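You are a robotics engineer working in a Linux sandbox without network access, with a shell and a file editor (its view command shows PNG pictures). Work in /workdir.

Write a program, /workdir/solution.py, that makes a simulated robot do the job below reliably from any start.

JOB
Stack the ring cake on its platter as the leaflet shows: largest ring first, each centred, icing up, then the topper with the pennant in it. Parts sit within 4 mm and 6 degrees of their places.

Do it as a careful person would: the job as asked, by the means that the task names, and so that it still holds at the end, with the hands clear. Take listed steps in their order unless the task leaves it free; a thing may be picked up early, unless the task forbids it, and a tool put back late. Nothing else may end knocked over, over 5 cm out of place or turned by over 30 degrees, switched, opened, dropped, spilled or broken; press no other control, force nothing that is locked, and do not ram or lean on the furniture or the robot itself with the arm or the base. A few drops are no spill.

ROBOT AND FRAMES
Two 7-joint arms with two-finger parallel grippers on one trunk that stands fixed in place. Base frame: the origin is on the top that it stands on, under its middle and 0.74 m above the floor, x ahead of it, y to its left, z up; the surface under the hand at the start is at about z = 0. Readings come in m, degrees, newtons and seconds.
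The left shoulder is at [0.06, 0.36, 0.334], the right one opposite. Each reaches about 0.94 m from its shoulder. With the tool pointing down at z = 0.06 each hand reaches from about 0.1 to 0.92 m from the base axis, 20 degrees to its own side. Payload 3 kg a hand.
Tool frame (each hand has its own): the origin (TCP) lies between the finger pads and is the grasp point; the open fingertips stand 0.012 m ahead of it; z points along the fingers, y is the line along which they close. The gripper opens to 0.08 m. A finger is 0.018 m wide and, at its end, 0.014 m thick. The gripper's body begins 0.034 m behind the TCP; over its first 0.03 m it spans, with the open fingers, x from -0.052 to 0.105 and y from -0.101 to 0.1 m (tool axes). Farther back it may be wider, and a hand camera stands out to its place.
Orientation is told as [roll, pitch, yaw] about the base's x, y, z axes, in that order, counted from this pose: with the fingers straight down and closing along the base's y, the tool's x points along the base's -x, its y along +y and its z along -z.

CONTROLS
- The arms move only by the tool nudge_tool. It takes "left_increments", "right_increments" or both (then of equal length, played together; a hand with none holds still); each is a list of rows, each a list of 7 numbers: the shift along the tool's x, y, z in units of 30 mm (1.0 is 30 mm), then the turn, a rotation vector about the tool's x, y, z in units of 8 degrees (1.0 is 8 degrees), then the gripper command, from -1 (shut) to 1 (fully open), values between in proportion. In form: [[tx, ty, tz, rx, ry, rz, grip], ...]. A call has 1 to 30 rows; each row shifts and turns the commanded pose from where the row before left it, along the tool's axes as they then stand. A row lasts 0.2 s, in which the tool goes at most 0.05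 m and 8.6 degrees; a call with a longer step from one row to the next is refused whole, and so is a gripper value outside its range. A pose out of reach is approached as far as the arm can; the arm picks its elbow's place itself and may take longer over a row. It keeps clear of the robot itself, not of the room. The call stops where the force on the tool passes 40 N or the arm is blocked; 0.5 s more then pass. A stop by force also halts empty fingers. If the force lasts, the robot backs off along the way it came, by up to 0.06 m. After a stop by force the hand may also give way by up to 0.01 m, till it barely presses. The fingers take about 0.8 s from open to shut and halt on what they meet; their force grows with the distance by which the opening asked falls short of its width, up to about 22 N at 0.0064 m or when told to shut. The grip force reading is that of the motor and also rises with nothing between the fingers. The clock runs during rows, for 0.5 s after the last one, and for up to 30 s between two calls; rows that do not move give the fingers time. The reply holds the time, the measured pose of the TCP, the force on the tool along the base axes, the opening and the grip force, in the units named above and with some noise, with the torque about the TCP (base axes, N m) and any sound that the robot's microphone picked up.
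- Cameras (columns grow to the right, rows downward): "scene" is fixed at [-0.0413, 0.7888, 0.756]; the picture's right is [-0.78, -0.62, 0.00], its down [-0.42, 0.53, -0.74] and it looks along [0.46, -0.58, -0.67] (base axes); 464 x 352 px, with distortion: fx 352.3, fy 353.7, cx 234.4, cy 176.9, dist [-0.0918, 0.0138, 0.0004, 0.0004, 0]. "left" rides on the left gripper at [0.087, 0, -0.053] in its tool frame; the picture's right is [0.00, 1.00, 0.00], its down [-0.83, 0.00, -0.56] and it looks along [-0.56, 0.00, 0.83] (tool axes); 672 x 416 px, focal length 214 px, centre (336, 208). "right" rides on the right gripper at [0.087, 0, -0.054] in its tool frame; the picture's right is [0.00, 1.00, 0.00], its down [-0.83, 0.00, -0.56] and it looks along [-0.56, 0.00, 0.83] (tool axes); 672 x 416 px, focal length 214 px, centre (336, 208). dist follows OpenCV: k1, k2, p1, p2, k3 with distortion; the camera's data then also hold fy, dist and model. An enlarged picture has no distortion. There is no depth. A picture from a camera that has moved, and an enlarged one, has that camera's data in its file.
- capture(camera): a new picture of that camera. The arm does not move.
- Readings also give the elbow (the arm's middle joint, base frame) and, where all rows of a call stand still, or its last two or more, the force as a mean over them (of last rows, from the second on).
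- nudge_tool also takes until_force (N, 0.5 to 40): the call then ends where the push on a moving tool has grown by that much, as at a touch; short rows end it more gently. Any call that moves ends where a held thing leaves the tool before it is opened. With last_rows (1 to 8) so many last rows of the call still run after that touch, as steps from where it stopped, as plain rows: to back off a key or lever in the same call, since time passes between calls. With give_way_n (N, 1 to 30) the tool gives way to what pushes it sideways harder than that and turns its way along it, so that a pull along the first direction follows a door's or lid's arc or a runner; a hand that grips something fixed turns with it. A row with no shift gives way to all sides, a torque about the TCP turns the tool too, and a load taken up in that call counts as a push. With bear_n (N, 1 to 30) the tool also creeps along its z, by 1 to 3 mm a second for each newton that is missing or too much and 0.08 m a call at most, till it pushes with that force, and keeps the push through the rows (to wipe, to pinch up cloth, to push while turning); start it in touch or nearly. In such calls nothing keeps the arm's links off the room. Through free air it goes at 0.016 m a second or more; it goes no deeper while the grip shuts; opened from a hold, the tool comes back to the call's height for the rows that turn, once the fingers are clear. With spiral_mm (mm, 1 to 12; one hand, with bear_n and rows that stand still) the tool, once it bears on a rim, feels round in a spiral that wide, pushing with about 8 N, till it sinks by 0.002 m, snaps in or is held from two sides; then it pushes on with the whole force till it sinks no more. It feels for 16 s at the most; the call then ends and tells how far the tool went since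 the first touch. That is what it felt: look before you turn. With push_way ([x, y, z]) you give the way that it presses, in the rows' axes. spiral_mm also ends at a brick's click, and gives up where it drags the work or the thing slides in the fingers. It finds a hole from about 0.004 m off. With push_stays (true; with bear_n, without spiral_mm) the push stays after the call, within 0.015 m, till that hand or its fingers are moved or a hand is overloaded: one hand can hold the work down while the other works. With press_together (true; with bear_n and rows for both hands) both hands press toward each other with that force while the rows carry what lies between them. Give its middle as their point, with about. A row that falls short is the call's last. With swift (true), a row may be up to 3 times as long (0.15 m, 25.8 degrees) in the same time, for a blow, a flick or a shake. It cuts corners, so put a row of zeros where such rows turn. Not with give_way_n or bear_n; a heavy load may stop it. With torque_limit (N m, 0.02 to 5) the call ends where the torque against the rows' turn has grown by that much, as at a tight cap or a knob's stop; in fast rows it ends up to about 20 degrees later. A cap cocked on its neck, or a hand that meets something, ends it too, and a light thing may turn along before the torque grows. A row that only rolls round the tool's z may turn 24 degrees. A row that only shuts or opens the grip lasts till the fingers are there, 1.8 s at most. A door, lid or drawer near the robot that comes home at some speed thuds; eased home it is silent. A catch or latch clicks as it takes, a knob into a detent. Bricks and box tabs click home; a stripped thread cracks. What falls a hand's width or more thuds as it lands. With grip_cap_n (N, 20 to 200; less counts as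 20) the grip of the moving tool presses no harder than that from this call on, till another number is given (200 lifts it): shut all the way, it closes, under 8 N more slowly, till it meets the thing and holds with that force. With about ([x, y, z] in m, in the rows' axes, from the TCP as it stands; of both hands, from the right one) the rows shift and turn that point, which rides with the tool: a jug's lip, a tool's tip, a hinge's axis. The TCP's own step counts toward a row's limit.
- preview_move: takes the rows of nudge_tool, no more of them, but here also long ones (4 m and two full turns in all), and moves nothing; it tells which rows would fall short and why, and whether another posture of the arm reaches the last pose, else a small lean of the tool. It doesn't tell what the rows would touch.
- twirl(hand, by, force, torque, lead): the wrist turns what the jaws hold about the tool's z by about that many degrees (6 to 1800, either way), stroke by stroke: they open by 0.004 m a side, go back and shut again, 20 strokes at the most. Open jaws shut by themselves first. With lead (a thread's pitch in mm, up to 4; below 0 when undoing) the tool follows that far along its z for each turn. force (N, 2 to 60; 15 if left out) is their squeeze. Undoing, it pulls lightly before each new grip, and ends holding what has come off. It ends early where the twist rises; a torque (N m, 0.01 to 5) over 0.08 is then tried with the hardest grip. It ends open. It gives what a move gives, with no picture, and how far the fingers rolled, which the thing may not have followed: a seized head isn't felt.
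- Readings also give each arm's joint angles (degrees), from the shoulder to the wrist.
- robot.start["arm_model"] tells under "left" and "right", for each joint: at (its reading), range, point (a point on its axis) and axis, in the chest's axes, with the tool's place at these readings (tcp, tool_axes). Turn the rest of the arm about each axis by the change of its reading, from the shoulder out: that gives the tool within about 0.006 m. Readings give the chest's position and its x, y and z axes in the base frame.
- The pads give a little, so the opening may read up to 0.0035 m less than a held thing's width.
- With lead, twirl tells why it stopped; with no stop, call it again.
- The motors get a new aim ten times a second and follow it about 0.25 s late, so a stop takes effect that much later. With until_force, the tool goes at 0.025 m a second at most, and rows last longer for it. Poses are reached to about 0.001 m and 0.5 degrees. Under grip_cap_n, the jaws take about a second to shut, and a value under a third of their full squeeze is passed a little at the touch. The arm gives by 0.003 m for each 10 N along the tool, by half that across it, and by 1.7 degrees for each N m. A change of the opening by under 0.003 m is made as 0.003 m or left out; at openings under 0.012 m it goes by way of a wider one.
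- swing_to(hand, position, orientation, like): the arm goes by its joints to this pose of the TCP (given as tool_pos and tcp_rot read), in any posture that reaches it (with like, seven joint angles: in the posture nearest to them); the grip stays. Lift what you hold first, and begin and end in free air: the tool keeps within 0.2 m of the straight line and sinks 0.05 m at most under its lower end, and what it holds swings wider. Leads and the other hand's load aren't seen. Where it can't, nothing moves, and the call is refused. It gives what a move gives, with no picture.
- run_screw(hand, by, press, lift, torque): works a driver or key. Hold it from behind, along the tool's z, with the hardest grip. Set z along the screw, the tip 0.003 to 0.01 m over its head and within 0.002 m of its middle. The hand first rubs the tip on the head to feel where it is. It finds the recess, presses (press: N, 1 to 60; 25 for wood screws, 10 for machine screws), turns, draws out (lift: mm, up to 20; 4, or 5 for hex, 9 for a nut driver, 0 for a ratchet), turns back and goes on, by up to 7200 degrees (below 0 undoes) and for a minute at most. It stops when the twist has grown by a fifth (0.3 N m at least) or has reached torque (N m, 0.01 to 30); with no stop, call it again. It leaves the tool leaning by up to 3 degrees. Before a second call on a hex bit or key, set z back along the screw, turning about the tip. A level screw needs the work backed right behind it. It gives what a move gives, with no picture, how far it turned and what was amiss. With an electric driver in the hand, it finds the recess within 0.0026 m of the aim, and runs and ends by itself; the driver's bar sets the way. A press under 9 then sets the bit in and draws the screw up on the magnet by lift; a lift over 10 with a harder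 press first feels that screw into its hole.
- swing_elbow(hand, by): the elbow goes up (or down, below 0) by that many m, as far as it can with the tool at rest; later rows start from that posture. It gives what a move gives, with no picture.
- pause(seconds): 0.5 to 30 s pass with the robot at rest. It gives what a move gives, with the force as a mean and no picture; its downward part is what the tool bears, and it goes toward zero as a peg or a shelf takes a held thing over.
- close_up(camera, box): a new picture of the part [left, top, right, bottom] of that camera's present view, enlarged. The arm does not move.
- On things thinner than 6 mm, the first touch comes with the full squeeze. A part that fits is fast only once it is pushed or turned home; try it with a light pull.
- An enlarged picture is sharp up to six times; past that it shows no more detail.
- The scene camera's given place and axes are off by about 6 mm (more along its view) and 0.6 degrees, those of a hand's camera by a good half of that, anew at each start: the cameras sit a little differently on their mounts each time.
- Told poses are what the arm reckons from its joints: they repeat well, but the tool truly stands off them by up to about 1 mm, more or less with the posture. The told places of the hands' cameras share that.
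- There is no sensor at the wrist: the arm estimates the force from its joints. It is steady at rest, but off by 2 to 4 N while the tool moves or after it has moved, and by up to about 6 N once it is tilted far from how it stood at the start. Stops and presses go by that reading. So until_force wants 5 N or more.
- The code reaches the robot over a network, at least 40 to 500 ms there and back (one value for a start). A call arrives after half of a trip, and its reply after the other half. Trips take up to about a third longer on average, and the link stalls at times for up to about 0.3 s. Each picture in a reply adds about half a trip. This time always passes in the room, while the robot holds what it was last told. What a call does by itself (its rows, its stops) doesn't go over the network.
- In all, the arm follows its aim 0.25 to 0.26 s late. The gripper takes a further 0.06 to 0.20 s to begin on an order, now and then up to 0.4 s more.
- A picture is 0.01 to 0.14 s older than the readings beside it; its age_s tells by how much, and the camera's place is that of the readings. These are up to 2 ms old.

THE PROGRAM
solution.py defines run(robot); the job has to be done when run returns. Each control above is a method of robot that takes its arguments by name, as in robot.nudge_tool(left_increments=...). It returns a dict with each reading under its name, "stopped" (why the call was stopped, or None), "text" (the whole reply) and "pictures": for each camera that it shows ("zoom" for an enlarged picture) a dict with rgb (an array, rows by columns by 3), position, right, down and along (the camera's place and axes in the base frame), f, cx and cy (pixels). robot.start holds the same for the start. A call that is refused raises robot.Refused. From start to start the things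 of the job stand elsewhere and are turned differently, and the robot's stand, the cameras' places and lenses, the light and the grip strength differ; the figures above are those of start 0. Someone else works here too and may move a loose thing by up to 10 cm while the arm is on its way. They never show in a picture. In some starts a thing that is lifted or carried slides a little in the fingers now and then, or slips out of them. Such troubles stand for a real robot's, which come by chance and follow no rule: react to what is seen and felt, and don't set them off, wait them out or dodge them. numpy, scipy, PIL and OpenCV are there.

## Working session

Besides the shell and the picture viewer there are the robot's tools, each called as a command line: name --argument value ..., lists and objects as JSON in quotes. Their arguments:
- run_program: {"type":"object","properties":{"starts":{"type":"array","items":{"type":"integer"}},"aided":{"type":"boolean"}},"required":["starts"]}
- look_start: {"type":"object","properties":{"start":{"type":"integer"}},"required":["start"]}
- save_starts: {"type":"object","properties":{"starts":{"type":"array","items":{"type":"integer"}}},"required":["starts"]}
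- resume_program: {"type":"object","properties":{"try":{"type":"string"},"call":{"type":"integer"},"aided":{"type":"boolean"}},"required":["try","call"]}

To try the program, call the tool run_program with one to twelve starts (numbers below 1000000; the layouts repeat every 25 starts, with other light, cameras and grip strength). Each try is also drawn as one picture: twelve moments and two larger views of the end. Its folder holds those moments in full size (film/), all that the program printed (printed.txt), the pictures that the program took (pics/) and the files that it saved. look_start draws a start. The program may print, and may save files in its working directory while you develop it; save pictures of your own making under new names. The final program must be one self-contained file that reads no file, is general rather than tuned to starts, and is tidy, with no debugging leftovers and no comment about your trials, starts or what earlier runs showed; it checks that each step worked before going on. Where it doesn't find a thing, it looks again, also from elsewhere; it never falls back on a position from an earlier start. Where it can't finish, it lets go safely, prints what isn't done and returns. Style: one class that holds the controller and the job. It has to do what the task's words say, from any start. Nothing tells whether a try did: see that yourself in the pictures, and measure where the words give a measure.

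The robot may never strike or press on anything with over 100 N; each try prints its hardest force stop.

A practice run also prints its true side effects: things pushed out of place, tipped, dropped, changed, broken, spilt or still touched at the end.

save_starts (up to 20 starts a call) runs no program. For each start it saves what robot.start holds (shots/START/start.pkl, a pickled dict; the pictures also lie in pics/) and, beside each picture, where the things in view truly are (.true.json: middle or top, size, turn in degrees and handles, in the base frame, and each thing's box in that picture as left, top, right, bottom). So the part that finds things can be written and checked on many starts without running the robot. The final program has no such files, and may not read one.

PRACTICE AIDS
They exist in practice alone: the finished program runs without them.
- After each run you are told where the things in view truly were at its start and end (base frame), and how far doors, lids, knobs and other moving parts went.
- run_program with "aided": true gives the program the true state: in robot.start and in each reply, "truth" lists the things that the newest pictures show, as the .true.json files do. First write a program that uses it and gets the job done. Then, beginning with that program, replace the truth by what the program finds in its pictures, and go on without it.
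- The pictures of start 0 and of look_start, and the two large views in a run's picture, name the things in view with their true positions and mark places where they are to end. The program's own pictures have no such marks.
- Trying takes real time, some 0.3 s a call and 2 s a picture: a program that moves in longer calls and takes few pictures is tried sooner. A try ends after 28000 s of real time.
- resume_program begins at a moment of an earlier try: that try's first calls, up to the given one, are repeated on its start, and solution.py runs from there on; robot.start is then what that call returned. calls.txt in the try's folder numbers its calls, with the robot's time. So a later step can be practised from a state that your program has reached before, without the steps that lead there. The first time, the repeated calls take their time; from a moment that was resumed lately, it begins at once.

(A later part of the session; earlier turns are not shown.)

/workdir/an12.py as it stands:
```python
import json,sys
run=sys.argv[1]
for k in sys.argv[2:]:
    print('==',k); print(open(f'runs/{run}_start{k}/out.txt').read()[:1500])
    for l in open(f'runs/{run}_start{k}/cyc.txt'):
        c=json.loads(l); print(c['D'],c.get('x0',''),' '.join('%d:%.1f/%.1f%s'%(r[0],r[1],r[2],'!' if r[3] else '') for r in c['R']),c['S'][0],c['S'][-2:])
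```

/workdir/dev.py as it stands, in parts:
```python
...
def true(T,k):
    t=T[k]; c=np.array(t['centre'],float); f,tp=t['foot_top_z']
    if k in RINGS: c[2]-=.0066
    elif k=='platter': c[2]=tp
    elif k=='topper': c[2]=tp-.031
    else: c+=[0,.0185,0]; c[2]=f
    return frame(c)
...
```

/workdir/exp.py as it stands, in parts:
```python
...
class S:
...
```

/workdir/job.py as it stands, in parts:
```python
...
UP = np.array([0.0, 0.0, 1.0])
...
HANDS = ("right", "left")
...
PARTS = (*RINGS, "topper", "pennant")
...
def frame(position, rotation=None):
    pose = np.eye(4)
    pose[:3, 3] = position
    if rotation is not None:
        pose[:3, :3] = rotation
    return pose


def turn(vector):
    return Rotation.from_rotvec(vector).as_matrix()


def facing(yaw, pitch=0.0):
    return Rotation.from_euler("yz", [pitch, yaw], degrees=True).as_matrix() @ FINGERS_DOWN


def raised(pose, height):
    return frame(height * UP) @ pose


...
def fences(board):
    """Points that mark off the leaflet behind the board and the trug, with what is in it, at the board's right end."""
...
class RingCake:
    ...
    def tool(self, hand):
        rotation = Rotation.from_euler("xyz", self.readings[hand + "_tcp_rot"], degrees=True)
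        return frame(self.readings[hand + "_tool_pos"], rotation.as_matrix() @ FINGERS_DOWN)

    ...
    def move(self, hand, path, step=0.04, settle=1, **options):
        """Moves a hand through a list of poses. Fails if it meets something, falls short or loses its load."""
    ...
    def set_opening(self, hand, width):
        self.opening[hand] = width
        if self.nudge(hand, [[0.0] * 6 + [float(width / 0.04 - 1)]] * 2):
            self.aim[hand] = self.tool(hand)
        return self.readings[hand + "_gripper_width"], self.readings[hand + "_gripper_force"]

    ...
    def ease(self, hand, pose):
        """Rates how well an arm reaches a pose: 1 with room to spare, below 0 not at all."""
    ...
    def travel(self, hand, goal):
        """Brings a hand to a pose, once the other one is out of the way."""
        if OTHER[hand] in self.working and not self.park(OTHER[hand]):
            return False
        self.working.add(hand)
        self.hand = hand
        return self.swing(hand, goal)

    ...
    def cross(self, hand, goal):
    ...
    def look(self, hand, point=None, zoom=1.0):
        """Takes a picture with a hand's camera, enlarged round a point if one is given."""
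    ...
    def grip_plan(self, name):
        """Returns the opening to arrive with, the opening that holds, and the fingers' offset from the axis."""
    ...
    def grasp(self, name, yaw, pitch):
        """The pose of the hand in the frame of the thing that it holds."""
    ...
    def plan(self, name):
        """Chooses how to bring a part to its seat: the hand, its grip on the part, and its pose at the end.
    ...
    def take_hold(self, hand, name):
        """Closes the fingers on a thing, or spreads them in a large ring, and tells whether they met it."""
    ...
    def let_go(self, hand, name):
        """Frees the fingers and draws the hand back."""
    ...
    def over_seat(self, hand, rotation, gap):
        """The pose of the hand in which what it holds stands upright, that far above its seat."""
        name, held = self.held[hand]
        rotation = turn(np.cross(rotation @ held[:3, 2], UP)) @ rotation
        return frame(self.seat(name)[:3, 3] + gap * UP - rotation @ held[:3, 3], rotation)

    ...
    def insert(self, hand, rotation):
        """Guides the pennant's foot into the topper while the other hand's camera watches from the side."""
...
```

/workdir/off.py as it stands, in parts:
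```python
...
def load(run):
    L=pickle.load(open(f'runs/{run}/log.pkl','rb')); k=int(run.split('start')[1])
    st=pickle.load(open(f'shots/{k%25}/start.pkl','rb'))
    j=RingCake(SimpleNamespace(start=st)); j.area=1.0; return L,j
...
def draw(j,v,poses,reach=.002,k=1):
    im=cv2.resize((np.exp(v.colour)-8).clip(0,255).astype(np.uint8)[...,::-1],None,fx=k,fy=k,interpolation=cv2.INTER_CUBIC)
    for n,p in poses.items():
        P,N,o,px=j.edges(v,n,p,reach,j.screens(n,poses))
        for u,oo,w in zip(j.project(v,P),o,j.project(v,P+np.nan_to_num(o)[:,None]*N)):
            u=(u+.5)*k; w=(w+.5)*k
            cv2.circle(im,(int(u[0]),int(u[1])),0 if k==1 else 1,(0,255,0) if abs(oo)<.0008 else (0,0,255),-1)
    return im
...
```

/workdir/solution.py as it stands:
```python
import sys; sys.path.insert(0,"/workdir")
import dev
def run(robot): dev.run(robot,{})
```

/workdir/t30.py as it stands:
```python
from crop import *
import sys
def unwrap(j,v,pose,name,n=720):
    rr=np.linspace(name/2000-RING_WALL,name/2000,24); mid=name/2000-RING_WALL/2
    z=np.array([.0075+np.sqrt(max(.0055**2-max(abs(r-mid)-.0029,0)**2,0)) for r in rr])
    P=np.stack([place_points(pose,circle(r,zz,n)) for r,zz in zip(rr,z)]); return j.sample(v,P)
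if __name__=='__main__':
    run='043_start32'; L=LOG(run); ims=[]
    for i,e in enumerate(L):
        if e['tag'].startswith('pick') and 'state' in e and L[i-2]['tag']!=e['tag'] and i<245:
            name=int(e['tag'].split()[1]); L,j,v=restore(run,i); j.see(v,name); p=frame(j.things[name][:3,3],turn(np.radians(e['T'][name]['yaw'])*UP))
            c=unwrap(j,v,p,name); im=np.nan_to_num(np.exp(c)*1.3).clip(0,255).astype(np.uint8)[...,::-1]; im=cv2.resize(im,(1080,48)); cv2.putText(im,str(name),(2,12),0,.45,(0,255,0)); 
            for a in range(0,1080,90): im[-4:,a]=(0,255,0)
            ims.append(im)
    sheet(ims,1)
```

View /workdir/m1.png

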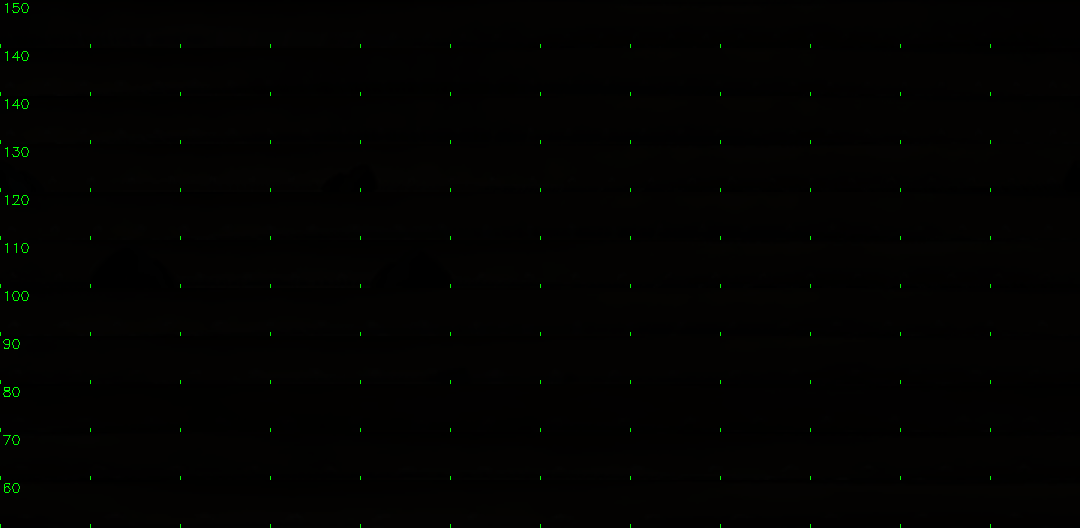

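```bash
cd /workdir; sed -i 's/np.exp(c)\*1.3/np.exp(c)*80/' t30.py; sed -i 's/im=cv2.resize((np.exp(v.colour)-8)/im=cv2.resize((np.exp(v.colour)-8)/' off.py; python t30.py; ls runs | grep -E "^0(1[0-9]|2[0-9])" | sed 's/_start.*//' | uniq -c | tr '\n' ' '; grep -l "cyc" runs/*/solution.py 2>/dev/null | head -3; ls runs/*/cyc.txt | tr '\n' ' '
```

```text
      2 010       8 011       3 012       2 013       1 014       4 015       4 016       8 017       1 018       1 019       1 020       1 021       1 022       1 023       1 024       1 025       1 026       1 027       6 028       3 029 runs/011_start0/solution.py
runs/011_start1/solution.py
runs/011_start10/solution.py
runs/011_start0/cyc.txt runs/011_start1/cyc.txt runs/011_start10/cyc.txt runs/011_start3/cyc.txt runs/011_start5/cyc.txt runs/011_start6/cyc.txt runs/011_start7/cyc.txt runs/011_start8/cyc.txt runs/012_start0/cyc.txt runs/012_start3/cyc.txt runs/012_start5/cyc.txt runs/013_start1/cyc.txt runs/013_start5/cyc.txt 
```

View /workdir/m1.png

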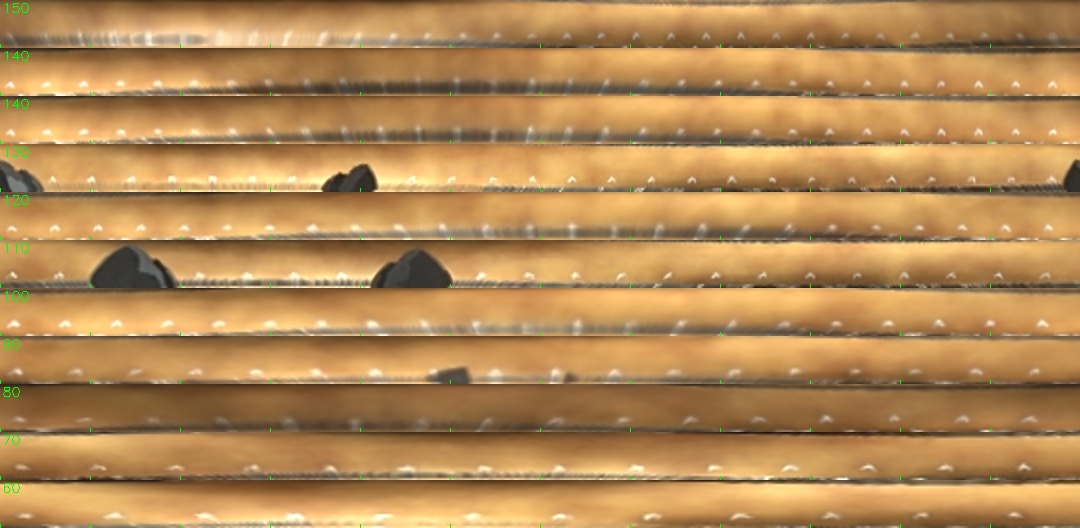

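```bash
cd /workdir; cat runs/013_start1/solution.py | cut -c1-260 | head -60; python an12.py 013 1 5 | cut -c1-260 | grep -v "^   \|^PLAN\|^survey" | head -40
```

```text
import sys; sys.path.insert(0,'/workdir')
from dev import *
import json
def run(robot):
    sys.stdout=open('out.txt','w',buffering=1); out=open('cyc.txt','w',buffering=1)
    spy=Spy(robot); j=Aided(spy); j.survey(); rng=np.random.default_rng(int(robot.start['left_tool_pos'][0]*1e4))
    def rd(h): r=j.readings; return [round(r[h+'_gripper_width']*1000,1),r[h+'_gripper_force'],int(bool(r['stopped'])),r['time']]
    h='right'; last=None
    for D,x0,w in[(150,x,80) for x in(15,17,19,17,15,19,17,21,17,17)]+[(120,0,58),(120,0,59),(120,0,60),(80,0,16),(80,0,17),(80,0,18)]:
        for k in j.things: j.things[k]=j.true(k)
        w0=.062 if D==150 else (D-76)/1000; j.grip_plan=lambda name:([0.],.0135,w0)
        ch=[c for c in j.grip_choices(h,D,j.things[D],0,j.obstacles(D,50)) if c[0]>1.5]
        if last==D: ch=[c for c in ch if abs(c[1]-j.posture(h,j.aim[h])[2])<35]
        if not ch: print('no grip',D); continue
        g=ch[rng.integers(len(ch))][2]; g=g@frame([0,0,0],turn(np.radians(rng.uniform(-5,5))*UP))@frame([x0/1000,0,0]); j.opening[h]=w0
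        if last!=D: j.travel(h,raised(g,.04))
        last=D; j.move(h,[raised(g,.03),raised(g,.018)],settle=0)
        if np.linalg.norm((j.true(D)-j.things[D])[:3,3])>.002: j.move(h,[raised(g,.03)],settle=5); continue
        if not j.move(h,[g],step=.005,until_force=6,settle=0): j.move(h,[raised(g,.03)]); continue
        spy.held=D; rel0=np.linalg.inv(j.tool(h))@j.true(D); R=[]
        j.opening[h]=w/1000; j.nudge(h,[[0.]*6+[w/40-1]]); R.append([int(w)]+rd(h))
        d=np.r_[rng.normal(size=2),0]; d*=.06/np.linalg.norm(d); d[0]=-abs(d[0]); d[1]=abs(d[1]); S=[]
        for i,(P,st,se) in enumerate(((raised(g,.028),.012,0),(frame(d)@raised(g,.028),.03,20 if D==150 else 0),(raised(g,.028),.03,0),(raised(g,.001),.009,0))):
            j.move(h,[P],step=st,settle=se); R.append([int(w)]+rd(h))
            if i==0 and D==150: j.pic(h,'lift %d'%D)
            dd=((np.linalg.inv(j.tool(h))@j.true(D)-rel0)[:3,3]*1000).round(1); S.append([*dd.tolist(),spy.T[D]['tilt']])
            if dd[2]>15: break
        print(json.dumps(dict(h=h,D=D,x0=x0,R=R,S=S)),file=out)
        j.nudge(h,[[0.]*6+[w0/.04-1]]); j.opening[h]=w0; j.move(h,[raised(j.aim[h],.03)],settle=0); spy.held=None
    pickle.dump([e for e in spy.log if e['pictures']],open('log.pkl','wb'))
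== 1
no grip 150
no grip 150
no grip 150
no grip 150
no grip 150
no grip 150

150 15 80:80.1/0.0 80:80.1/0.0 [-0.1, -1.0, 28.5, 0] [[-0.1, -1.0, 28.5, 0]]
150 17 80:78.8/0.1 80:78.8/0.0 80:78.8/0.0 80:78.8/0.0 80:78.8/0.0 [0.0, -0.5, 0.4, 0] [[-0.6, -0.4, 0.9, 0], [-0.6, -0.6, 0.5, 0]]
150 19 80:77.2/0.0 80:77.2/0.0 80:77.2/0.1 80:77.2/0.1 80:77.2/0.0 [0.2, -0.8, 0.6, 0] [[0.7, -0.5, 0.5, 0], [0.3, -0.0, 1.1, 0]]
150 17 80:79.2/0.0 80:80.1/0.0 [2.9, -0.2, 28.0, 0] [[2.9, -0.2, 28.0, 0]]
120 0 58:57.9/0.0 58:58.1/0.0 [0.2, 0.6, 27.5, 0] [[0.2, 0.6, 27.5, 0]]
120 0 59:58.3/0.1 59:58.3/0.1 59:58.3/0.0 59:58.3/0.1 59:58.3/0.0 [-0.2, -0.4, 0.9, 0] [[-0.4, -0.4, 0.9, 0], [-0.7, -0.1, 0.5, 0]]
120 0 60:58.7/0.0 60:58.7/0.2 60:58.7/0.1 60:58.7/0.0 60:58.7/0.1 [0.3, 0.2, 0.4, 0] [[0.2, -0.1, 0.8, 0], [0.4, 0.1, 0.6, 0]]
80 0 16:16.3/0.0 16:16.3/0.0 16:16.3/0.1 16:16.3/0.1 16:16.3/0.1 [-0.1, -0.7, 0.7, 0] [[-0.6, 0.1, 0.3, 0], [-0.0, -0.2, 0.4, 0]]
80 0 17:16.3/0.1 17:16.3/0.1 17:16.3/0.0 17:16.3/0.2 17:16.3/0.0 [-0.4, 0.3, 0.4, 0] [[0.3, -0.4, 0.4, 0], [0.1, 0.4, 0.4, 0]]
80 0 18:17.2/0.1 18:17.2/0.1 18:17.2/0.0 18:17.2/0.1 18:17.2/0.0 [-0.8, 0.2, 0.4, 0] [[-0.4, 0.2, 0.8, 0], [-0.2, 0.4, 0.7, 0]]
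== 5
150 15 80:80.2/0.0 80:80.2/0.0 [-0.0, -1.1, 27.9, 0] [[-0.0, -1.1, 27.9, 0]]
150 17 80:80.2/0.1 80:80.2/0.0 [0.6, 1.1, 27.3, 0] [[0.6, 1.1, 27.3, 0]]
150 19 80:77.5/0.1 80:77.5/0.2 80:77.5/0.0 80:77.5/0.1 80:77.5/0.0 [-0.5, -1.1, 0.5, 0] [[-0.5, -0.0, 0.2, 0], [-0.1, -0.1, 0.4, 0]]
150 17 80:78.7/0.0 80:78.7/0.2 80:78.7/0.1 80:78.7/0.1 80:78.7/0.1 [0.4, -0.2, 0.3, 0] [[-0.0, -0.9, 0.3, 0], [-0.0, 0.3, 0.4, 0]]
150 15 80:80.2/0.1 80:80.2/0.1 [0.0, 0.4, 27.8, 0] [[0.0, 0.4, 27.8, 0]]
150 19 80:78.3/0.1 80:78.3/0.1 80:78.3/0.1 80:78.3/0.0 80:78.3/0.2 [-0.3, 0.9, 0.3, 0] [[-0.6, 0.5, 0.1, 0], [-0.7, 0.2, 0.2, 0]]
150 17 80:79.8/0.1 80:80.2/0.0 [1.4, -1.5, 27.8, 0] [[1.4, -1.5, 27.8, 0]]
150 21 80:77.5/0.1 80:77.5/0.1 80:77.5/0.0 80:77.5/0.1 80:77.5/0.1 [0.8, 0.2, 0.4, 0] [[0.3, 0.7, 0.2, 0], [0.0, 0.4, 0.8, 0]]
150 17 80:79.8/0.2 80:79.8/0.0 [0.2, -1.0, 28.2, 0] [[0.2, -1.0, 28.2, 0]]
150 17 80:78.7/0.1 80:78.7/0.0 80:78.7/0.0 80:78.7/0.1 80:78.7/0.0 [0.3, 0.6, 0.5, 0] [[0.3, 0.1, 0.9, 0], [-0.1, 0.3, 0.9, 0]]
120 0 58:57.8/0.0 58:57.8/0.0 [-0.4, -0.7, 27.2, 0] [[-0.4, -0.7, 27.2, 0]]
120 0 59:58.5/0.0 59:58.5/0.1 [-0.2, 0.7, 28.4, 0] [[-0.2, 0.7, 28.4, 0]]
120 0 60:58.5/0.0 60:58.5/0.0 60:58.5/0.1 60:58.5/0.1 60:58.5/0.1 [-0.4, -0.2, 0.9, 0] [[-0.4, -0.6, 1.1, 0], [0.0, 0.1, 0.7, 0]]
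80 0 16:16.3/0.1 16:16.3/0.2 16:16.3/0.0 16:16.3/0.0 16:16.3/0.0 [0.2, -0.5, 0.4, 0] [[0.1, -0.4, 0.8, 0], [-0.2, -0.7, 0.1, 0]]
80 0 17:16.7/0.0 17:16.7/0.0 17:16.7/0.2 17:16.7/0.2 17:16.7/0.0 [-0.2, 0.5, 0.6, 0] [[-0.3, 0.2, 0.3, 0], [-0.1, 0.2, -0.4, 0]]
```

```bash
cd /workdir; cat exp2.py | cut -c1-330; for r in 022 023 024 025 026 027; do d=$(ls -d runs/${r}_*); echo "== $d: $(tail -1 $d/solution.py | cut -c1-100)"; grep -v "^   " $d/out.txt | cut -c1-110 | head -14; done 2>&1 | head -90
```

```text
import sys,time,pickle; sys.path.insert(0,'/workdir')
from exp import *
def run(robot,N=45,seed=4):
    import os
    for slot,(K,PH) in enumerate([(60,15),(60,15),(50,0),(50,15),(70,0),(70,15)]):
        try: os.mkdir(f'/workdir/slots/{slot}'); break
        except FileExistsError: pass
    seed+=slot; print('K',K,'phase',PH)
    B=K+10; out=open('exp.txt','w',buffering=1); rng=np.random.default_rng(seed); j=RingCake(robot); j.robot=s=S(robot); stats={}
    y0=s.T['board']['centre'][1]; j.fixtures=np.array([[.535+z/2,y0+y,z,0] for y in np.arange(-0.225,0.23,0.015) for z in np.arange(0,0.27,0.015)])
    j.travel('right',frame([.42,-.1,.28],facing(0,22))); j.look('right'); j.travel('left',frame([.42,.34,.28],facing(0,22))); j.look('left')
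    def sync(): j.things={k:true(s.T,k) for k in (*PARTS,'platter') if k in s.T}
    flat=lambda k:min(s.T[k]['tilt'],180-s.T[k]['tilt'])<6
    def bring(k,goal):
        sync(); j.seat=lambda n:frame(goal); j.stack=[]
        ob=j.obstacles; j.obstacles=lambda *ig:ob(*ig,B,K,'platter'); p=j.plan(k); j.obstacles=ob
        if not p: print('no plan',k,s.T[k]); return False
        h,g,rel=p; c=j.things[k][:3,3]; ya=lambda T:np.degrees(np.arctan2(-T[1,0],-T[0,0]))
        if k==K: rel=frame(rel[:3,3],turn(np.radians((PH-(s.T[K]['yaw']+ya(rel)-ya(g)-s.T[B]['yaw'])+15)%30-15)*UP)@rel[:3,:3])
        if not flat(k):
            o=j.things[B if k==K else K][:3,3]; o=o if np.hypot(*(c-o)[:2])<.07 else home; a=np.degrees(np.arctan2(*(c-o)[1::-1]))
            h,g=max(((hh,j.grasp(k,c+[0,0,.002],a+d,0)) for hh in HANDS for d in(0,180)),key=lambda x:j.ease(*x)); rel=frame(goal,g[:3,:3])
        s.free=k; j.opening[h]=j.grip_plan(k)[0]; j.travel(h,raised(g,.04)); j.move(h,[g],step=.01); j.take_hold(h,k); j.held[h]=(k,np.linalg.inv(j.tool(h))@j.things[k])
        for _ in range(3): j.move(h,[raised(g,.03)],step=.012)
        to=j.over_seat(h,rel[:3,:3],.004 if flat(k) else .015); any(j.cross(h,raised(to,.02)) for _ in range(4)); any(j.move(h,[to],step=.005) for _ in range(3)); pre=(s.T[k]['centre'],s.T[k]['tilt'],s.T[B]['centre']); j.let_go(h,k); s.free=None; sync(); print('  bring',h,k,goal.round(3),pre,'->',s.T[k]['centre'],s.T[k]['tilt'],
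    sync()
    if K==50 and np.linalg.norm((j.things[50]-j.things[150])[:2,3])<.05: print('nested')
    home=j.things['platter'][:3,3].copy(); h=None; spare=j.things[B][:3,3].copy()
    for n in range(N):
        s.phase='restack'; sync()
        if s.ev or n==0:
            ok=False
            for _ in range(8):
                sync(); d=j.things[K][:3,3]-j.things[B][:3,3]
                if not flat(K): r=bring(K,spare)
                elif np.linalg.norm(j.things[B][:3,3]-home)>.025: r=bring(K,spare) if np.hypot(*d[:2])<.09 else bring(B,home)
                elif np.linalg.norm(d-.013*UP)>.007: r=bring(K,j.things[B][:3,3]+.013*UP)
                else: ok=True; break
                if not r: break
            if not ok: print('stuck',s.T[K],s.T[B]); break
            h=None
        s.ev=[]; sync()
        if h is None or n%12==0:
            h,pitch,yaw=[('right',0,110),('right',0,20),('right',10,60)][rng.integers(3)]
            if j.working=={h}: j.move(h,[raised(j.aim[h],.03)])
            j.opening[h]=j.grip_plan(K)[0]; j.travel(h,raised(j.grasp(K,j.things[K][:3,3],yaw,pitch),.03)); y=yaw
        mode=['A','C1'][rng.integers(2)]; gap=rng.uniform(0,.001)
        tip=.001; z=.025+.013; g0=j.grasp(K,np.r_[j.things[K][:2,3],z+tip],yaw,pitch); y=yaw+(PH-(s.T[K]['yaw']-s.T[B]['yaw'])+15)%30-15+rng.uniform(-4,4); tilt=np.r_[rng.normal(0,.01,2),0]
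        c=np.r_[j.things[B][:2,3]+rng.normal(0,.0005,2),z+gap+tip]; g1=frame(c,turn(tilt))@frame(-c)@j.grasp(K,c,y,pitch)
        s.phase='go'; j.move(h,[g0],step=.01)
        s.phase='close'; j.set_opening(h,K/1000-.005); f=j.readings[h+'_gripper_force']
        st=stats.setdefault('close',[0,0]); st[0]+=1; st[1]+=bool(s.ev); clean=not s.ev
        if clean:
            s.phase='lift'; s.free=K; any(j.move(h,[raised(g0,.006),raised(g1,.002),g1]) for _ in range(3)); s.free=None; clean=not s.ev
            st=stats.setdefault('lift',[0,0]); st[0]+=1; st[1]+=bool(s.ev)
        before=np.subtract(s.T[K]['centre'],s.T[B]['centre'])
        if mode[0]=='C': s.phase='ease'; j.set_opening(h,K/1000-.0019)
        s.phase='open'; j.set_opening(h,j.grip_plan(K)[0])
        if clean: st=stats.setdefault(mode,[0,0]); st[0]+=1; st[1]+=bool(s.ev)
        line=' '.join(map(str,(n,h,pitch,round(y),mode,'gap %.1f'%(gap*1000),(before*1000).round(),(np.subtract(s.T[K]['centre'],s.T[B]['centre'])*1000).round(),np.degrees(tilt[:2]).round(1),f,s.T[K]['yaw'],s.T[B]['yaw'],j.readings['time'],s.ev[:3])))
        print(line,file=out)
        if s.ev: j.move(h,[raised(j.aim[h],.04)])
        if sum(v[1] for v in stats.values())>=4: break
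    print(n,stats)
== runs/022_start9: from exp import run
grep: runs/022_start9/out.txt: No such file or directory
== runs/023_start9: from exp import run
grep: runs/023_start9/out.txt: No such file or directory
== runs/024_start9: from exp2 import run
grep: runs/024_start9/out.txt: No such file or directory
== runs/025_start9: from exp2 import run
grep: runs/025_start9/out.txt: No such file or directory
== runs/026_start9: from exp2 import run
grep: runs/026_start9/out.txt: No such file or directory
== runs/027_start9: from exp2 import run
grep: runs/027_start9/out.txt: No such file or directory
```

```bash
cd /workdir; for d in runs/018_* runs/019_* runs/02[0-9]_*; do [ -f $d/exp.txt ] && echo "== $d $(grep -v bring $d/printed.txt | tr '\n' ' ' | cut -c1-230)"; done; for d in runs/028_*; do echo $d; grep -v '\[\]$' $d/exp.txt | cut -c1-220 | head -4; done; sed -n 1,22p exp.py | cut -c1-260
```

```text
== runs/022_start9 0 B 0.002144159612719634 [ 0.30690455 -0.36918185  0.        ] [3. 9. 0.] [  66.  -77. -111.] -32.0 -109.0 0 {'B': [1, 1]} 
== runs/023_start9 1 right 0 22 B gap 2.4 [ 0.4 -0.4] 0.5 -97.0 -106.0 373.2 [('close', 70, [0, 19, 0]), ('close', 60, [-11, -7, 9]), ('open', 60, [2, -7, -12])] tilted 60 {'name': 'almond cake ring', 'centre': [0.258, 0.098, 0.023], 'size': [0.06, 
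== runs/024_start9 {150: [0.44, -0.255], 140: [0.445, -0.075], 130: [0.51, 0.436], 120: [0.285, 0.005], 110: [0.31, 0.385], 100: [0.295, -0.14], 90: [0.29, -0.275], 80: [0.47, 0.07], 70: [0.465, 0.31], 60: [0.33, 0.498], 50: [0.44, -0.255]} stuck {'
== runs/025_start9 {150: [0.44, -0.255], 140: [0.445, -0.075], 130: [0.51, 0.436], 120: [0.285, 0.005], 110: [0.31, 0.385], 100: [0.295, -0.14], 90: [0.29, -0.275], 80: [0.47, 0.07], 70: [0.465, 0.31], 60: [0.33, 0.498], 50: [0.44, -0.255]} 2 right 
== runs/026_start9 stuck {'name': 'almond cake ring', 'centre': [0.3, 0.201, 0.045], 'size': [0.06, 0.06, 0.013], 'yaw': -177.0, 'tilt': 0, 'foot_top_z': [0.038, 0.051]} {'name': 'almond cake ring', 'centre': [0.3, 0.2, 0.032], 'size': [0.07, 0.07, 
== runs/027_start9 stuck {'name': 'almond cake ring', 'centre': [0.287, 0.237, 0.031], 'size': [0.06, 0.06, 0.013], 'yaw': -6.0, 'tilt': 0, 'foot_top_z': [0.025, 0.038]} {'name': 'almond cake ring', 'centre': [0.264, 0.178, 0.032], 'size': [0.07, 0.
== runs/028_start0 K 50 phase 0 nested stuck {'name': 'almond cake ring', 'centre': [0.185, 0.169, 0.01], 'size': [0.05, 0.05, 0.013], 'yaw': 180.0, 'tilt': 172, 'foot_top_z': [0.0, 0.02]} {'name': 'almond cake ring', 'centre': [0.366, 0.247, 0.032]
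== runs/028_start1 K 70 phase 0 7 {'close': [8, 1], 'lift': [7, 1], 'A': [4, 2], 'C1': [2, 0]} 
== runs/028_start2 K 60 phase 15 44 {'close': [45, 0], 'lift': [45, 0], 'C1': [21, 0], 'A': [24, 0]} 
== runs/028_start3 K 60 phase 15 44 {'close': [45, 0], 'lift': [45, 0], 'C1': [23, 0], 'A': [22, 0]} 
== runs/028_start4 K 70 phase 15 44 {'close': [45, 0], 'lift': [45, 0], 'C1': [26, 0], 'A': [19, 0]} 
== runs/028_start5 K 50 phase 15 nested 44 {'close': [45, 0], 'lift': [45, 0], 'C1': [27, 0], 'A': [18, 0]} 
== runs/029_start3 5 8 [(0.0403, 21.1, -7, ''), (0.0423, 0.1, -7, 'STOP'), (0.042, 0.1, -37, ''), (0.042, 0.0, -37, ''), (0.042, 0.0, -18, 'STOP'), (0.042, 0.1, -19, 'STOP'), (0.042, 0.0, -18, 'STOP'), (0.042, 0.1, -18, 'STOP')] 10 6.5 [(0.0432, 7.6
== runs/029_start7 21 5 [(0.0655, 1.7, -9, ''), (0.0655, 1.3, -10, ''), (0.0654, 1.0, -14, ''), (0.0654, 1.2, -11, '')] 38 8 [(0.0625, 3.0, -9, ''), (0.0614, 0.1, -39, 'STOP'), (0.0614, 0.1, -39, ''), (0.0614, 0.0, -39, ''), (0.0614, 0.1, -19, 'STOP
runs/028_start0
  bring left 60 [0.3   0.25  0.025] ([0.3, 0.25, 0.036], 0, [0.3, 0.25, 0.036]) -> [0.3, 0.25, 0.032] 0 [0.3, 0.25, 0.032]
  bring right 50 [0.3   0.25  0.038] ([0.3, 0.251, 0.049], 0, [0.3, 0.25, 0.032]) -> [0.3, 0.25, 0.045] 0 [0.3, 0.25, 0.032]
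2 right 0 15 A gap 0.0 [-166.  -62.   -3.] [-181.  -78.  -22.] [0.7 1. ] 0.0 180.0 164.0 83.9 [('close', 60, [66, -3, 0]), ('close', 50, [-99, -65, -16]), ('open', 50, [-15, -16, -19])]
  bring right 50 [0.33  0.548 0.005] ([0.185, 0.169, 0.01], 172, [0.366, 0.247, 0.032]) -> [0.185, 0.169, 0.01] 172 [0.366, 0.247, 0.032]
runs/028_start1
  bring right 80 [0.3   0.25  0.025] ([0.3, 0.25, 0.035], 0, [0.3, 0.25, 0.035]) -> [0.3, 0.25, 0.032] 0 [0.3, 0.25, 0.032]
  bring left 70 [0.3   0.25  0.038] ([0.299, 0.25, 0.048], 0, [0.3, 0.25, 0.032]) -> [0.299, 0.25, 0.045] 0 [0.3, 0.25, 0.032]
0 right 10 59 A gap 1.0 [ 0. -1. 14.] [-5.  3. 13.] [-0.2 -1.3] 1.0 -31.0 -71.0 86.6 [('open', 70, [-4, 3, -1])]
1 right 0 10 A gap 0.1 [ 0.  0. 13.] [-1.  2. 13.] [ 0.4 -0. ] 0.9 -39.0 -71.0 100.1 [('open', 80, [0, 3, 0]), ('open', 70, [-1, 5, 0])]
runs/028_start2
  bring left 70 [0.3   0.25  0.025] ([0.299, 0.25, 0.036], 0, [0.299, 0.25, 0.036]) -> [0.299, 0.25, 0.032] 0 [0.299, 0.25, 0.032]
  bring left 60 [0.299 0.25  0.038] ([0.298, 0.249, 0.048], 0, [0.299, 0.25, 0.032]) -> [0.298, 0.249, 0.045] 0 [0.299, 0.25, 0.032]
runs/028_start3
  bring left 70 [0.3   0.2   0.025] ([0.3, 0.2, 0.035], 0, [0.3, 0.2, 0.035]) -> [0.3, 0.2, 0.032] 0 [0.3, 0.2, 0.032]
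  bring left 60 [0.3   0.2   0.038] ([0.3, 0.2, 0.049], 0, [0.3, 0.2, 0.032]) -> [0.3, 0.2, 0.045] 0 [0.3, 0.2, 0.032]
runs/028_start4
  bring right 80 [0.3   0.2   0.025] ([0.3, 0.2, 0.035], 0, [0.3, 0.2, 0.035]) -> [0.3, 0.2, 0.032] 0 [0.3, 0.2, 0.032]
  bring left 70 [0.3   0.2   0.038] ([0.466, 0.311, 0.012], 0, [0.3, 0.2, 0.032]) -> [0.466, 0.311, 0.012] 0 [0.3, 0.2, 0.032]
  bring left 70 [0.3   0.2   0.038] ([0.301, 0.2, 0.048], 0, [0.3, 0.2, 0.032]) -> [0.3, 0.2, 0.045] 0 [0.3, 0.2, 0.032]
runs/028_start5
  bring left 60 [0.3   0.25  0.025] ([0.3, 0.251, 0.035], 0, [0.3, 0.251, 0.035]) -> [0.3, 0.251, 0.032] 0 [0.3, 0.251, 0.032]
  bring right 50 [0.3   0.251 0.038] ([0.299, 0.251, 0.048], 0, [0.3, 0.251, 0.032]) -> [0.299, 0.251, 0.045] 0 [0.3, 0.251, 0.032]
import sys,time,pickle; sys.path.insert(0,'/workdir')
from job import *
from dev import true
class S:
    def __init__(s,robot): s.r=robot; s.Refused=robot.Refused; s.T={}; s.phase=''; s.ev=[]; s.upd(robot.start); s.free=None; s.n=0
    def upd(s,r):
        for t in r.get('truth',[]):
            k=t['name'].split()[-1]
            if k=='ring':
                if t['size'][2]>.02: continue
                k=int(round(max(t['size'])*100)*10)
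            if k in s.T and k!=getattr(s,'free',0):
                d=np.subtract(t['centre'],s.T[k]['centre'])*1000
                if np.abs(d[:2]).max()>(3.5 if k==60 else 2.5): s.ev.append((s.phase,k,d.round().astype(int).tolist()))
            s.T[k]=t
    def __getattr__(s,m):
        if m in('free',): raise AttributeError
        f=getattr(s.r,m)
        def call(**kw): r=f(**kw); s.upd(r); return r
        return call
def setup(robot,k):
    j=RingCake(SimpleNamespace(start=pickle.load(open(f'/workdir/shots/{k}/start.pkl','rb')))); j.robot=s=S(robot); j.readings=robot.start; j.aim={h:j.tool(h) for h in HANDS}; j.working={'left'}
```

```bash
cd /workdir; cat > t31.py <<'E'
import pickle,sys,glob,numpy as np
rows=[]
for f in sorted(glob.glob('runs/0*_start*/log.pkl')):
    if f<'runs/014': continue
    try: L=pickle.load(open(f,'rb'))
    except Exception as e: continue
    L=[e for e in L if 'time' in e.get('r',{})] if isinstance(L,list) and L and 'r' in L[0] else []
    for a,b,c in zip(L,L[1:],L[2:]):
        for h in('left','right'):
            ra,rb=a['r'],b['r']
            if h+'_gripper_width' not in ra or 'T' not in a or h+'_gripper_width' not in rb: continue
            k=a.get('held')
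            if k in(70,60,50) and rb[h+'_gripper_width']-ra[h+'_gripper_width']>.006 and .08<ra[h+'_tool_pos'][2]<.19 and k in a['T'] and np.hypot(*np.subtract(a['T'][k]['centre'],a['T'][k+10]['centre'])[:2])<.006:
                d=lambda n:np.hypot(*np.subtract(c['T'][n]['centre'],a['T'][n]['centre'])[:2])*1000
                ph=(a['T'][k]['yaw']-a['T'][k+10]['yaw']+15)%30-15
                rows.append((abs(ph),f[5:-8],k,round((a['T'][k]['centre'][2]-a['T'][k+10]['centre'][2]-.013)*1000),a['T'][k]['tilt'],round(max(d(k),d(k+10)))))
rows.sort()
print(len(rows)); print(' '.join('%d:%s/%d g%d t%d m%d|'%(r[0],r[1].replace('_start','-'),*r[2:]) for r in rows if r[0]<12 or r[5]>2))
E
python t31.py
```

```text
106
0:016-4/60 g0 t0 m0| 0:017-11/60 g0 t1 m0| 0:017-9/60 g1 t1 m13| 1:015-3/60 g2 t0 m0| 1:016-7/70 g0 t0 m0| 1:016-7/70 g0 t0 m2| 1:043-28/50 g1 t0 m0| 2:015-5/50 g2 t0 m0| 2:016-2/50 g0 t0 m1| 2:017-7/50 g0 t0 m0| 2:031-16/70 g1 t0 m17| 2:039-16/70 g3 t1 m0| 2:043-32/60 g2 t0 m144| 3:016-2/70 g0 t0 m0| 3:039-23/50 g3 t0 m0| 5:017-12/60 g0 t0 m532| 5:017-14/50 g0 t0 m0| 6:015-3/50 g3 t0 m0| 6:016-1/60 g0 t0 m1| 6:017-7/70 g0 t1 m0| 6:039-17/50 g3 t0 m0| 6:043-32/70 g2 t1 m0| 7:015-5/60 g1 t0 m0| 7:039-27/50 g2 t180 m0| 8:016-7/60 g-1 t0 m6| 8:017-7/60 g0 t0 m0| 8:039-16/50 g3 t0 m0| 8:039-27/70 g0 t0 m0| 8:043-52/60 g2 t1 m0| 9:016-4/50 g0 t0 m2| 9:016-7/50 g0 t0 m0| 9:017-13/50 g1 t0 m0| 9:017-6/50 g0 t0 m0| 9:039-17/60 g3 t1 m0| 9:043-52/70 g3 t1 m0| 10:015-8/60 g2 t0 m0| 10:015-8/70 g2 t0 m0| 10:016-1/50 g0 t0 m0| 10:016-4/70 g0 t0 m1| 10:017-10/50 g1 t0 m1| 10:017-10/60 g0 t0 m0| 10:017-10/70 g0 t1 m0| 10:017-11/70 g1 t1 m0| 10:017-12/70 g0 t0 m0| 10:017-13/70 g0 t0 m0| 10:017-14/60 g0 t1 m0| 10:017-14/70 g1 t0 m1| 10:017-6/60 g1 t1 m0| 10:017-6/70 g1 t0 m0| 10:017-9/70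 g1 t0 m0| 10:039-26/50 g0 t0 m0| 10:039-27/60 g3 t1 m0| 11:015-3/70 g3 t0 m0| 11:017-11/50 g0 t0 m0| 11:017-13/60 g1 t0 m0| 11:017-9/50 g1 t0 m0| 11:039-23/60 g2 t1 m0| 14:016-1/70 g0 t0 m3| 14:016-7/50 g0 t0 m6|
```

```bash
cd /workdir; rm -rf slots/*; cat > exp5.py <<'E'
import sys,os,time,pickle; sys.path.insert(0,'/workdir')
from exp import *
def run(robot,KS,modes,N=60,seed=10):
    for slot,K in enumerate(KS):
        try: os.mkdir(f'/workdir/slots/{slot}'); break
        except FileExistsError: pass
    B=K+10; out=open('exp.txt','w',buffering=1); rng=np.random.default_rng(seed+slot); j=RingCake(robot); j.robot=s=S(robot); stats={}
    j.travel('right',frame([.42,-.1,.28],facing(0,22))); j.look('right'); j.travel('left',frame([.42,.34,.28],facing(0,22))); j.look('left')
    y0=s.T['platter']['centre'][1]-.25; j.board=np.array([[.195,-.295+y0],[.525,.585+y0]]); j.fixtures=fences(j.board)
    def sync(): j.things={k:true(s.T,k) for k in (*PARTS,'platter') if k in s.T}
    flat=lambda k:min(s.T[k]['tilt'],180-s.T[k]['tilt'])<6
    def bring(k,goal):
        sync(); j.seat=lambda n:frame(goal); j.stack=[]; c=j.things[k][:3,3]
        if not(.12<c[0]<.56 and -.31+y0<c[1]<.68+y0 and c[2]>-.01): return False
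        ob=j.obstacles; j.obstacles=lambda *ig:ob(*ig,B,K,'platter'); p=j.plan(k); j.obstacles=ob
        if not p: return False
        h,g,rel=p; g=j.things[k]@g; ya=lambda T:np.degrees(np.arctan2(-T[1,0],-T[0,0]))
        if k==K: rel=frame(rel[:3,3],turn(np.radians((15-(s.T[K]['yaw']+ya(rel)-ya(g)-s.T[B]['yaw'])+15)%30-15)*UP)@rel[:3,:3])
        o=j.things[B if k==K else K][:3,3]; near=np.hypot(*(c-o)[:2])<.085 and abs(c[2]-o[2])<.011
        if not flat(k) or near or .07<np.hypot(*(c-home)[:2])<.14:
            o=o if np.hypot(*(c-o)[:2])<.085 else home; a=np.degrees(np.arctan2(*(c-o)[1::-1]))
            h,g=max(((hh,frame(c+[0,0,.002*(not flat(k))])@j.grasp(k,a+d,0)) for hh in HANDS for d in(0,180)),key=lambda x:j.ease(*x)); rel=frame(goal,g[:3,:3])
            if j.ease(h,g)<=0: return False
        s.free=k; j.opening[h]=j.grip_plan(k)[0]; j.travel(h,raised(g,.04)); j.move(h,[g],step=.004,until_force=6); j.take_hold(h,k); j.held[h]=(k,np.linalg.inv(j.tool(h))@j.things[k])
        j.move(h,[raised(g,.03)],step=.012)
        to=j.over_seat(h,rel[:3,:3],.004 if flat(k) else .015); j.cross(h,raised(to,.02)); j.move(h,[to],step=.005); j.let_go(h,k); s.free=None; j.move(h,[raised(j.aim[h],.15)]); j.look(h); sync(); return True
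    sync(); home=j.things['platter'][:3,3].copy(); h=None; spare=j.things[B][:3,3].copy(); mode=None
    def tally(key):
        st=stats.setdefault(key,[0,0]); st[0]+=1; st[1]+=bool(s.ev)
    for n in range(N):
        s.phase='restack'; sync()
        if s.ev or n==0:
            ok=False
            if n: j.move(h,[raised(j.aim[h],.25)]); j.look(h)
            for _ in range(8):
                sync(); d=j.things[K][:3,3]-j.things[B][:3,3]
                if not flat(K): r=bring(K,spare)
                elif np.linalg.norm(j.things[B][:3,3]-home)>.03: r=bring(K,spare) if np.hypot(*d[:2])<.07 or np.hypot(*(j.things[K][:3,3]-home)[:2])<.08 else bring(B,home)
                elif np.linalg.norm(d-.013*UP)>.007: r=bring(K,j.things[B][:3,3]+.013*UP)
                else: ok=True; break
                if not r: break
            if not ok: print('stuck',s.T[K]['centre'],s.T[B]['centre']); break
            h=None
        s.ev=[]; sync()
        if h is None or n%12==0:
            h,pitch,yaw=[('right',0,110),('right',0,20),('right',10,60)][rng.integers(3)]
            if j.working=={h}: j.move(h,[raised(j.aim[h],.03)])
            j.opening[h]=j.grip_plan(K)[0]; j.travel(h,raised(j.things[K]@j.grasp(K,yaw,pitch),.03))
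        live=[m for m in modes if stats.get(m,[0,0])[1]<2] or modes; mode=live[rng.integers(len(live))]; gap,stages=mode
        z=.025+.013; g0=frame(np.r_[j.things[K][:2,3],z+.0003])@j.grasp(K,yaw,pitch); y=yaw+(-(s.T[K]['yaw']-s.T[B]['yaw'])+15)%30-15+rng.uniform(-4,4); tilt=np.r_[rng.normal(0,.01,2),0]
        g1=frame(np.r_[j.things[B][:2,3]+rng.normal(0,.0005,2),z+gap/1000],turn(tilt))@j.grasp(K,y,pitch)
        s.phase='go'; j.move(h,[g0],step=.01)
        s.phase='close'; j.set_opening(h,K/1000+.002); j.set_opening(h,K/1000-.002); tally('close'); clean=not s.ev; W=[]
        if clean:
            s.phase='lift'; s.free=K; j.move(h,[raised(g0,.009)],step=.005); j.set_opening(h,K/1000-.0051); j.move(h,[raised(g1,.004),g1],settle=3); s.free=None; tally('lift'); clean=not s.ev
        before=np.subtract(s.T[K]['centre'],s.T[B]['centre']); clean&=before[2]>.0135
        for st in stages: s.phase='ease%s'%st; W.append((j.set_opening(h,(K+st)/1000),round((s.T[K]['centre'][2]-s.T[B]['centre'][2])*1000)))
        s.phase='open'; j.set_opening(h,j.grip_plan(K)[0])
        if clean: tally(mode)
        print(n,mode,int(clean),(before*1000).round(),(np.subtract(s.T[K]['centre'],s.T[B]['centre'])*1000).round(),W,(s.T[K]['yaw']-s.T[B]['yaw']+15)%30-15,s.ev[:3],file=out)
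    print('K',K,n,stats)
E
cat > solution.py <<'E'
import sys; sys.path.insert(0,"/workdir")
import exp5
def run(robot): exp5.run(robot,[60,60,70,50],[(3,(-1.5,)),(8,()),(3,(-2,1.1))])
E
```

```text
(no output)
```

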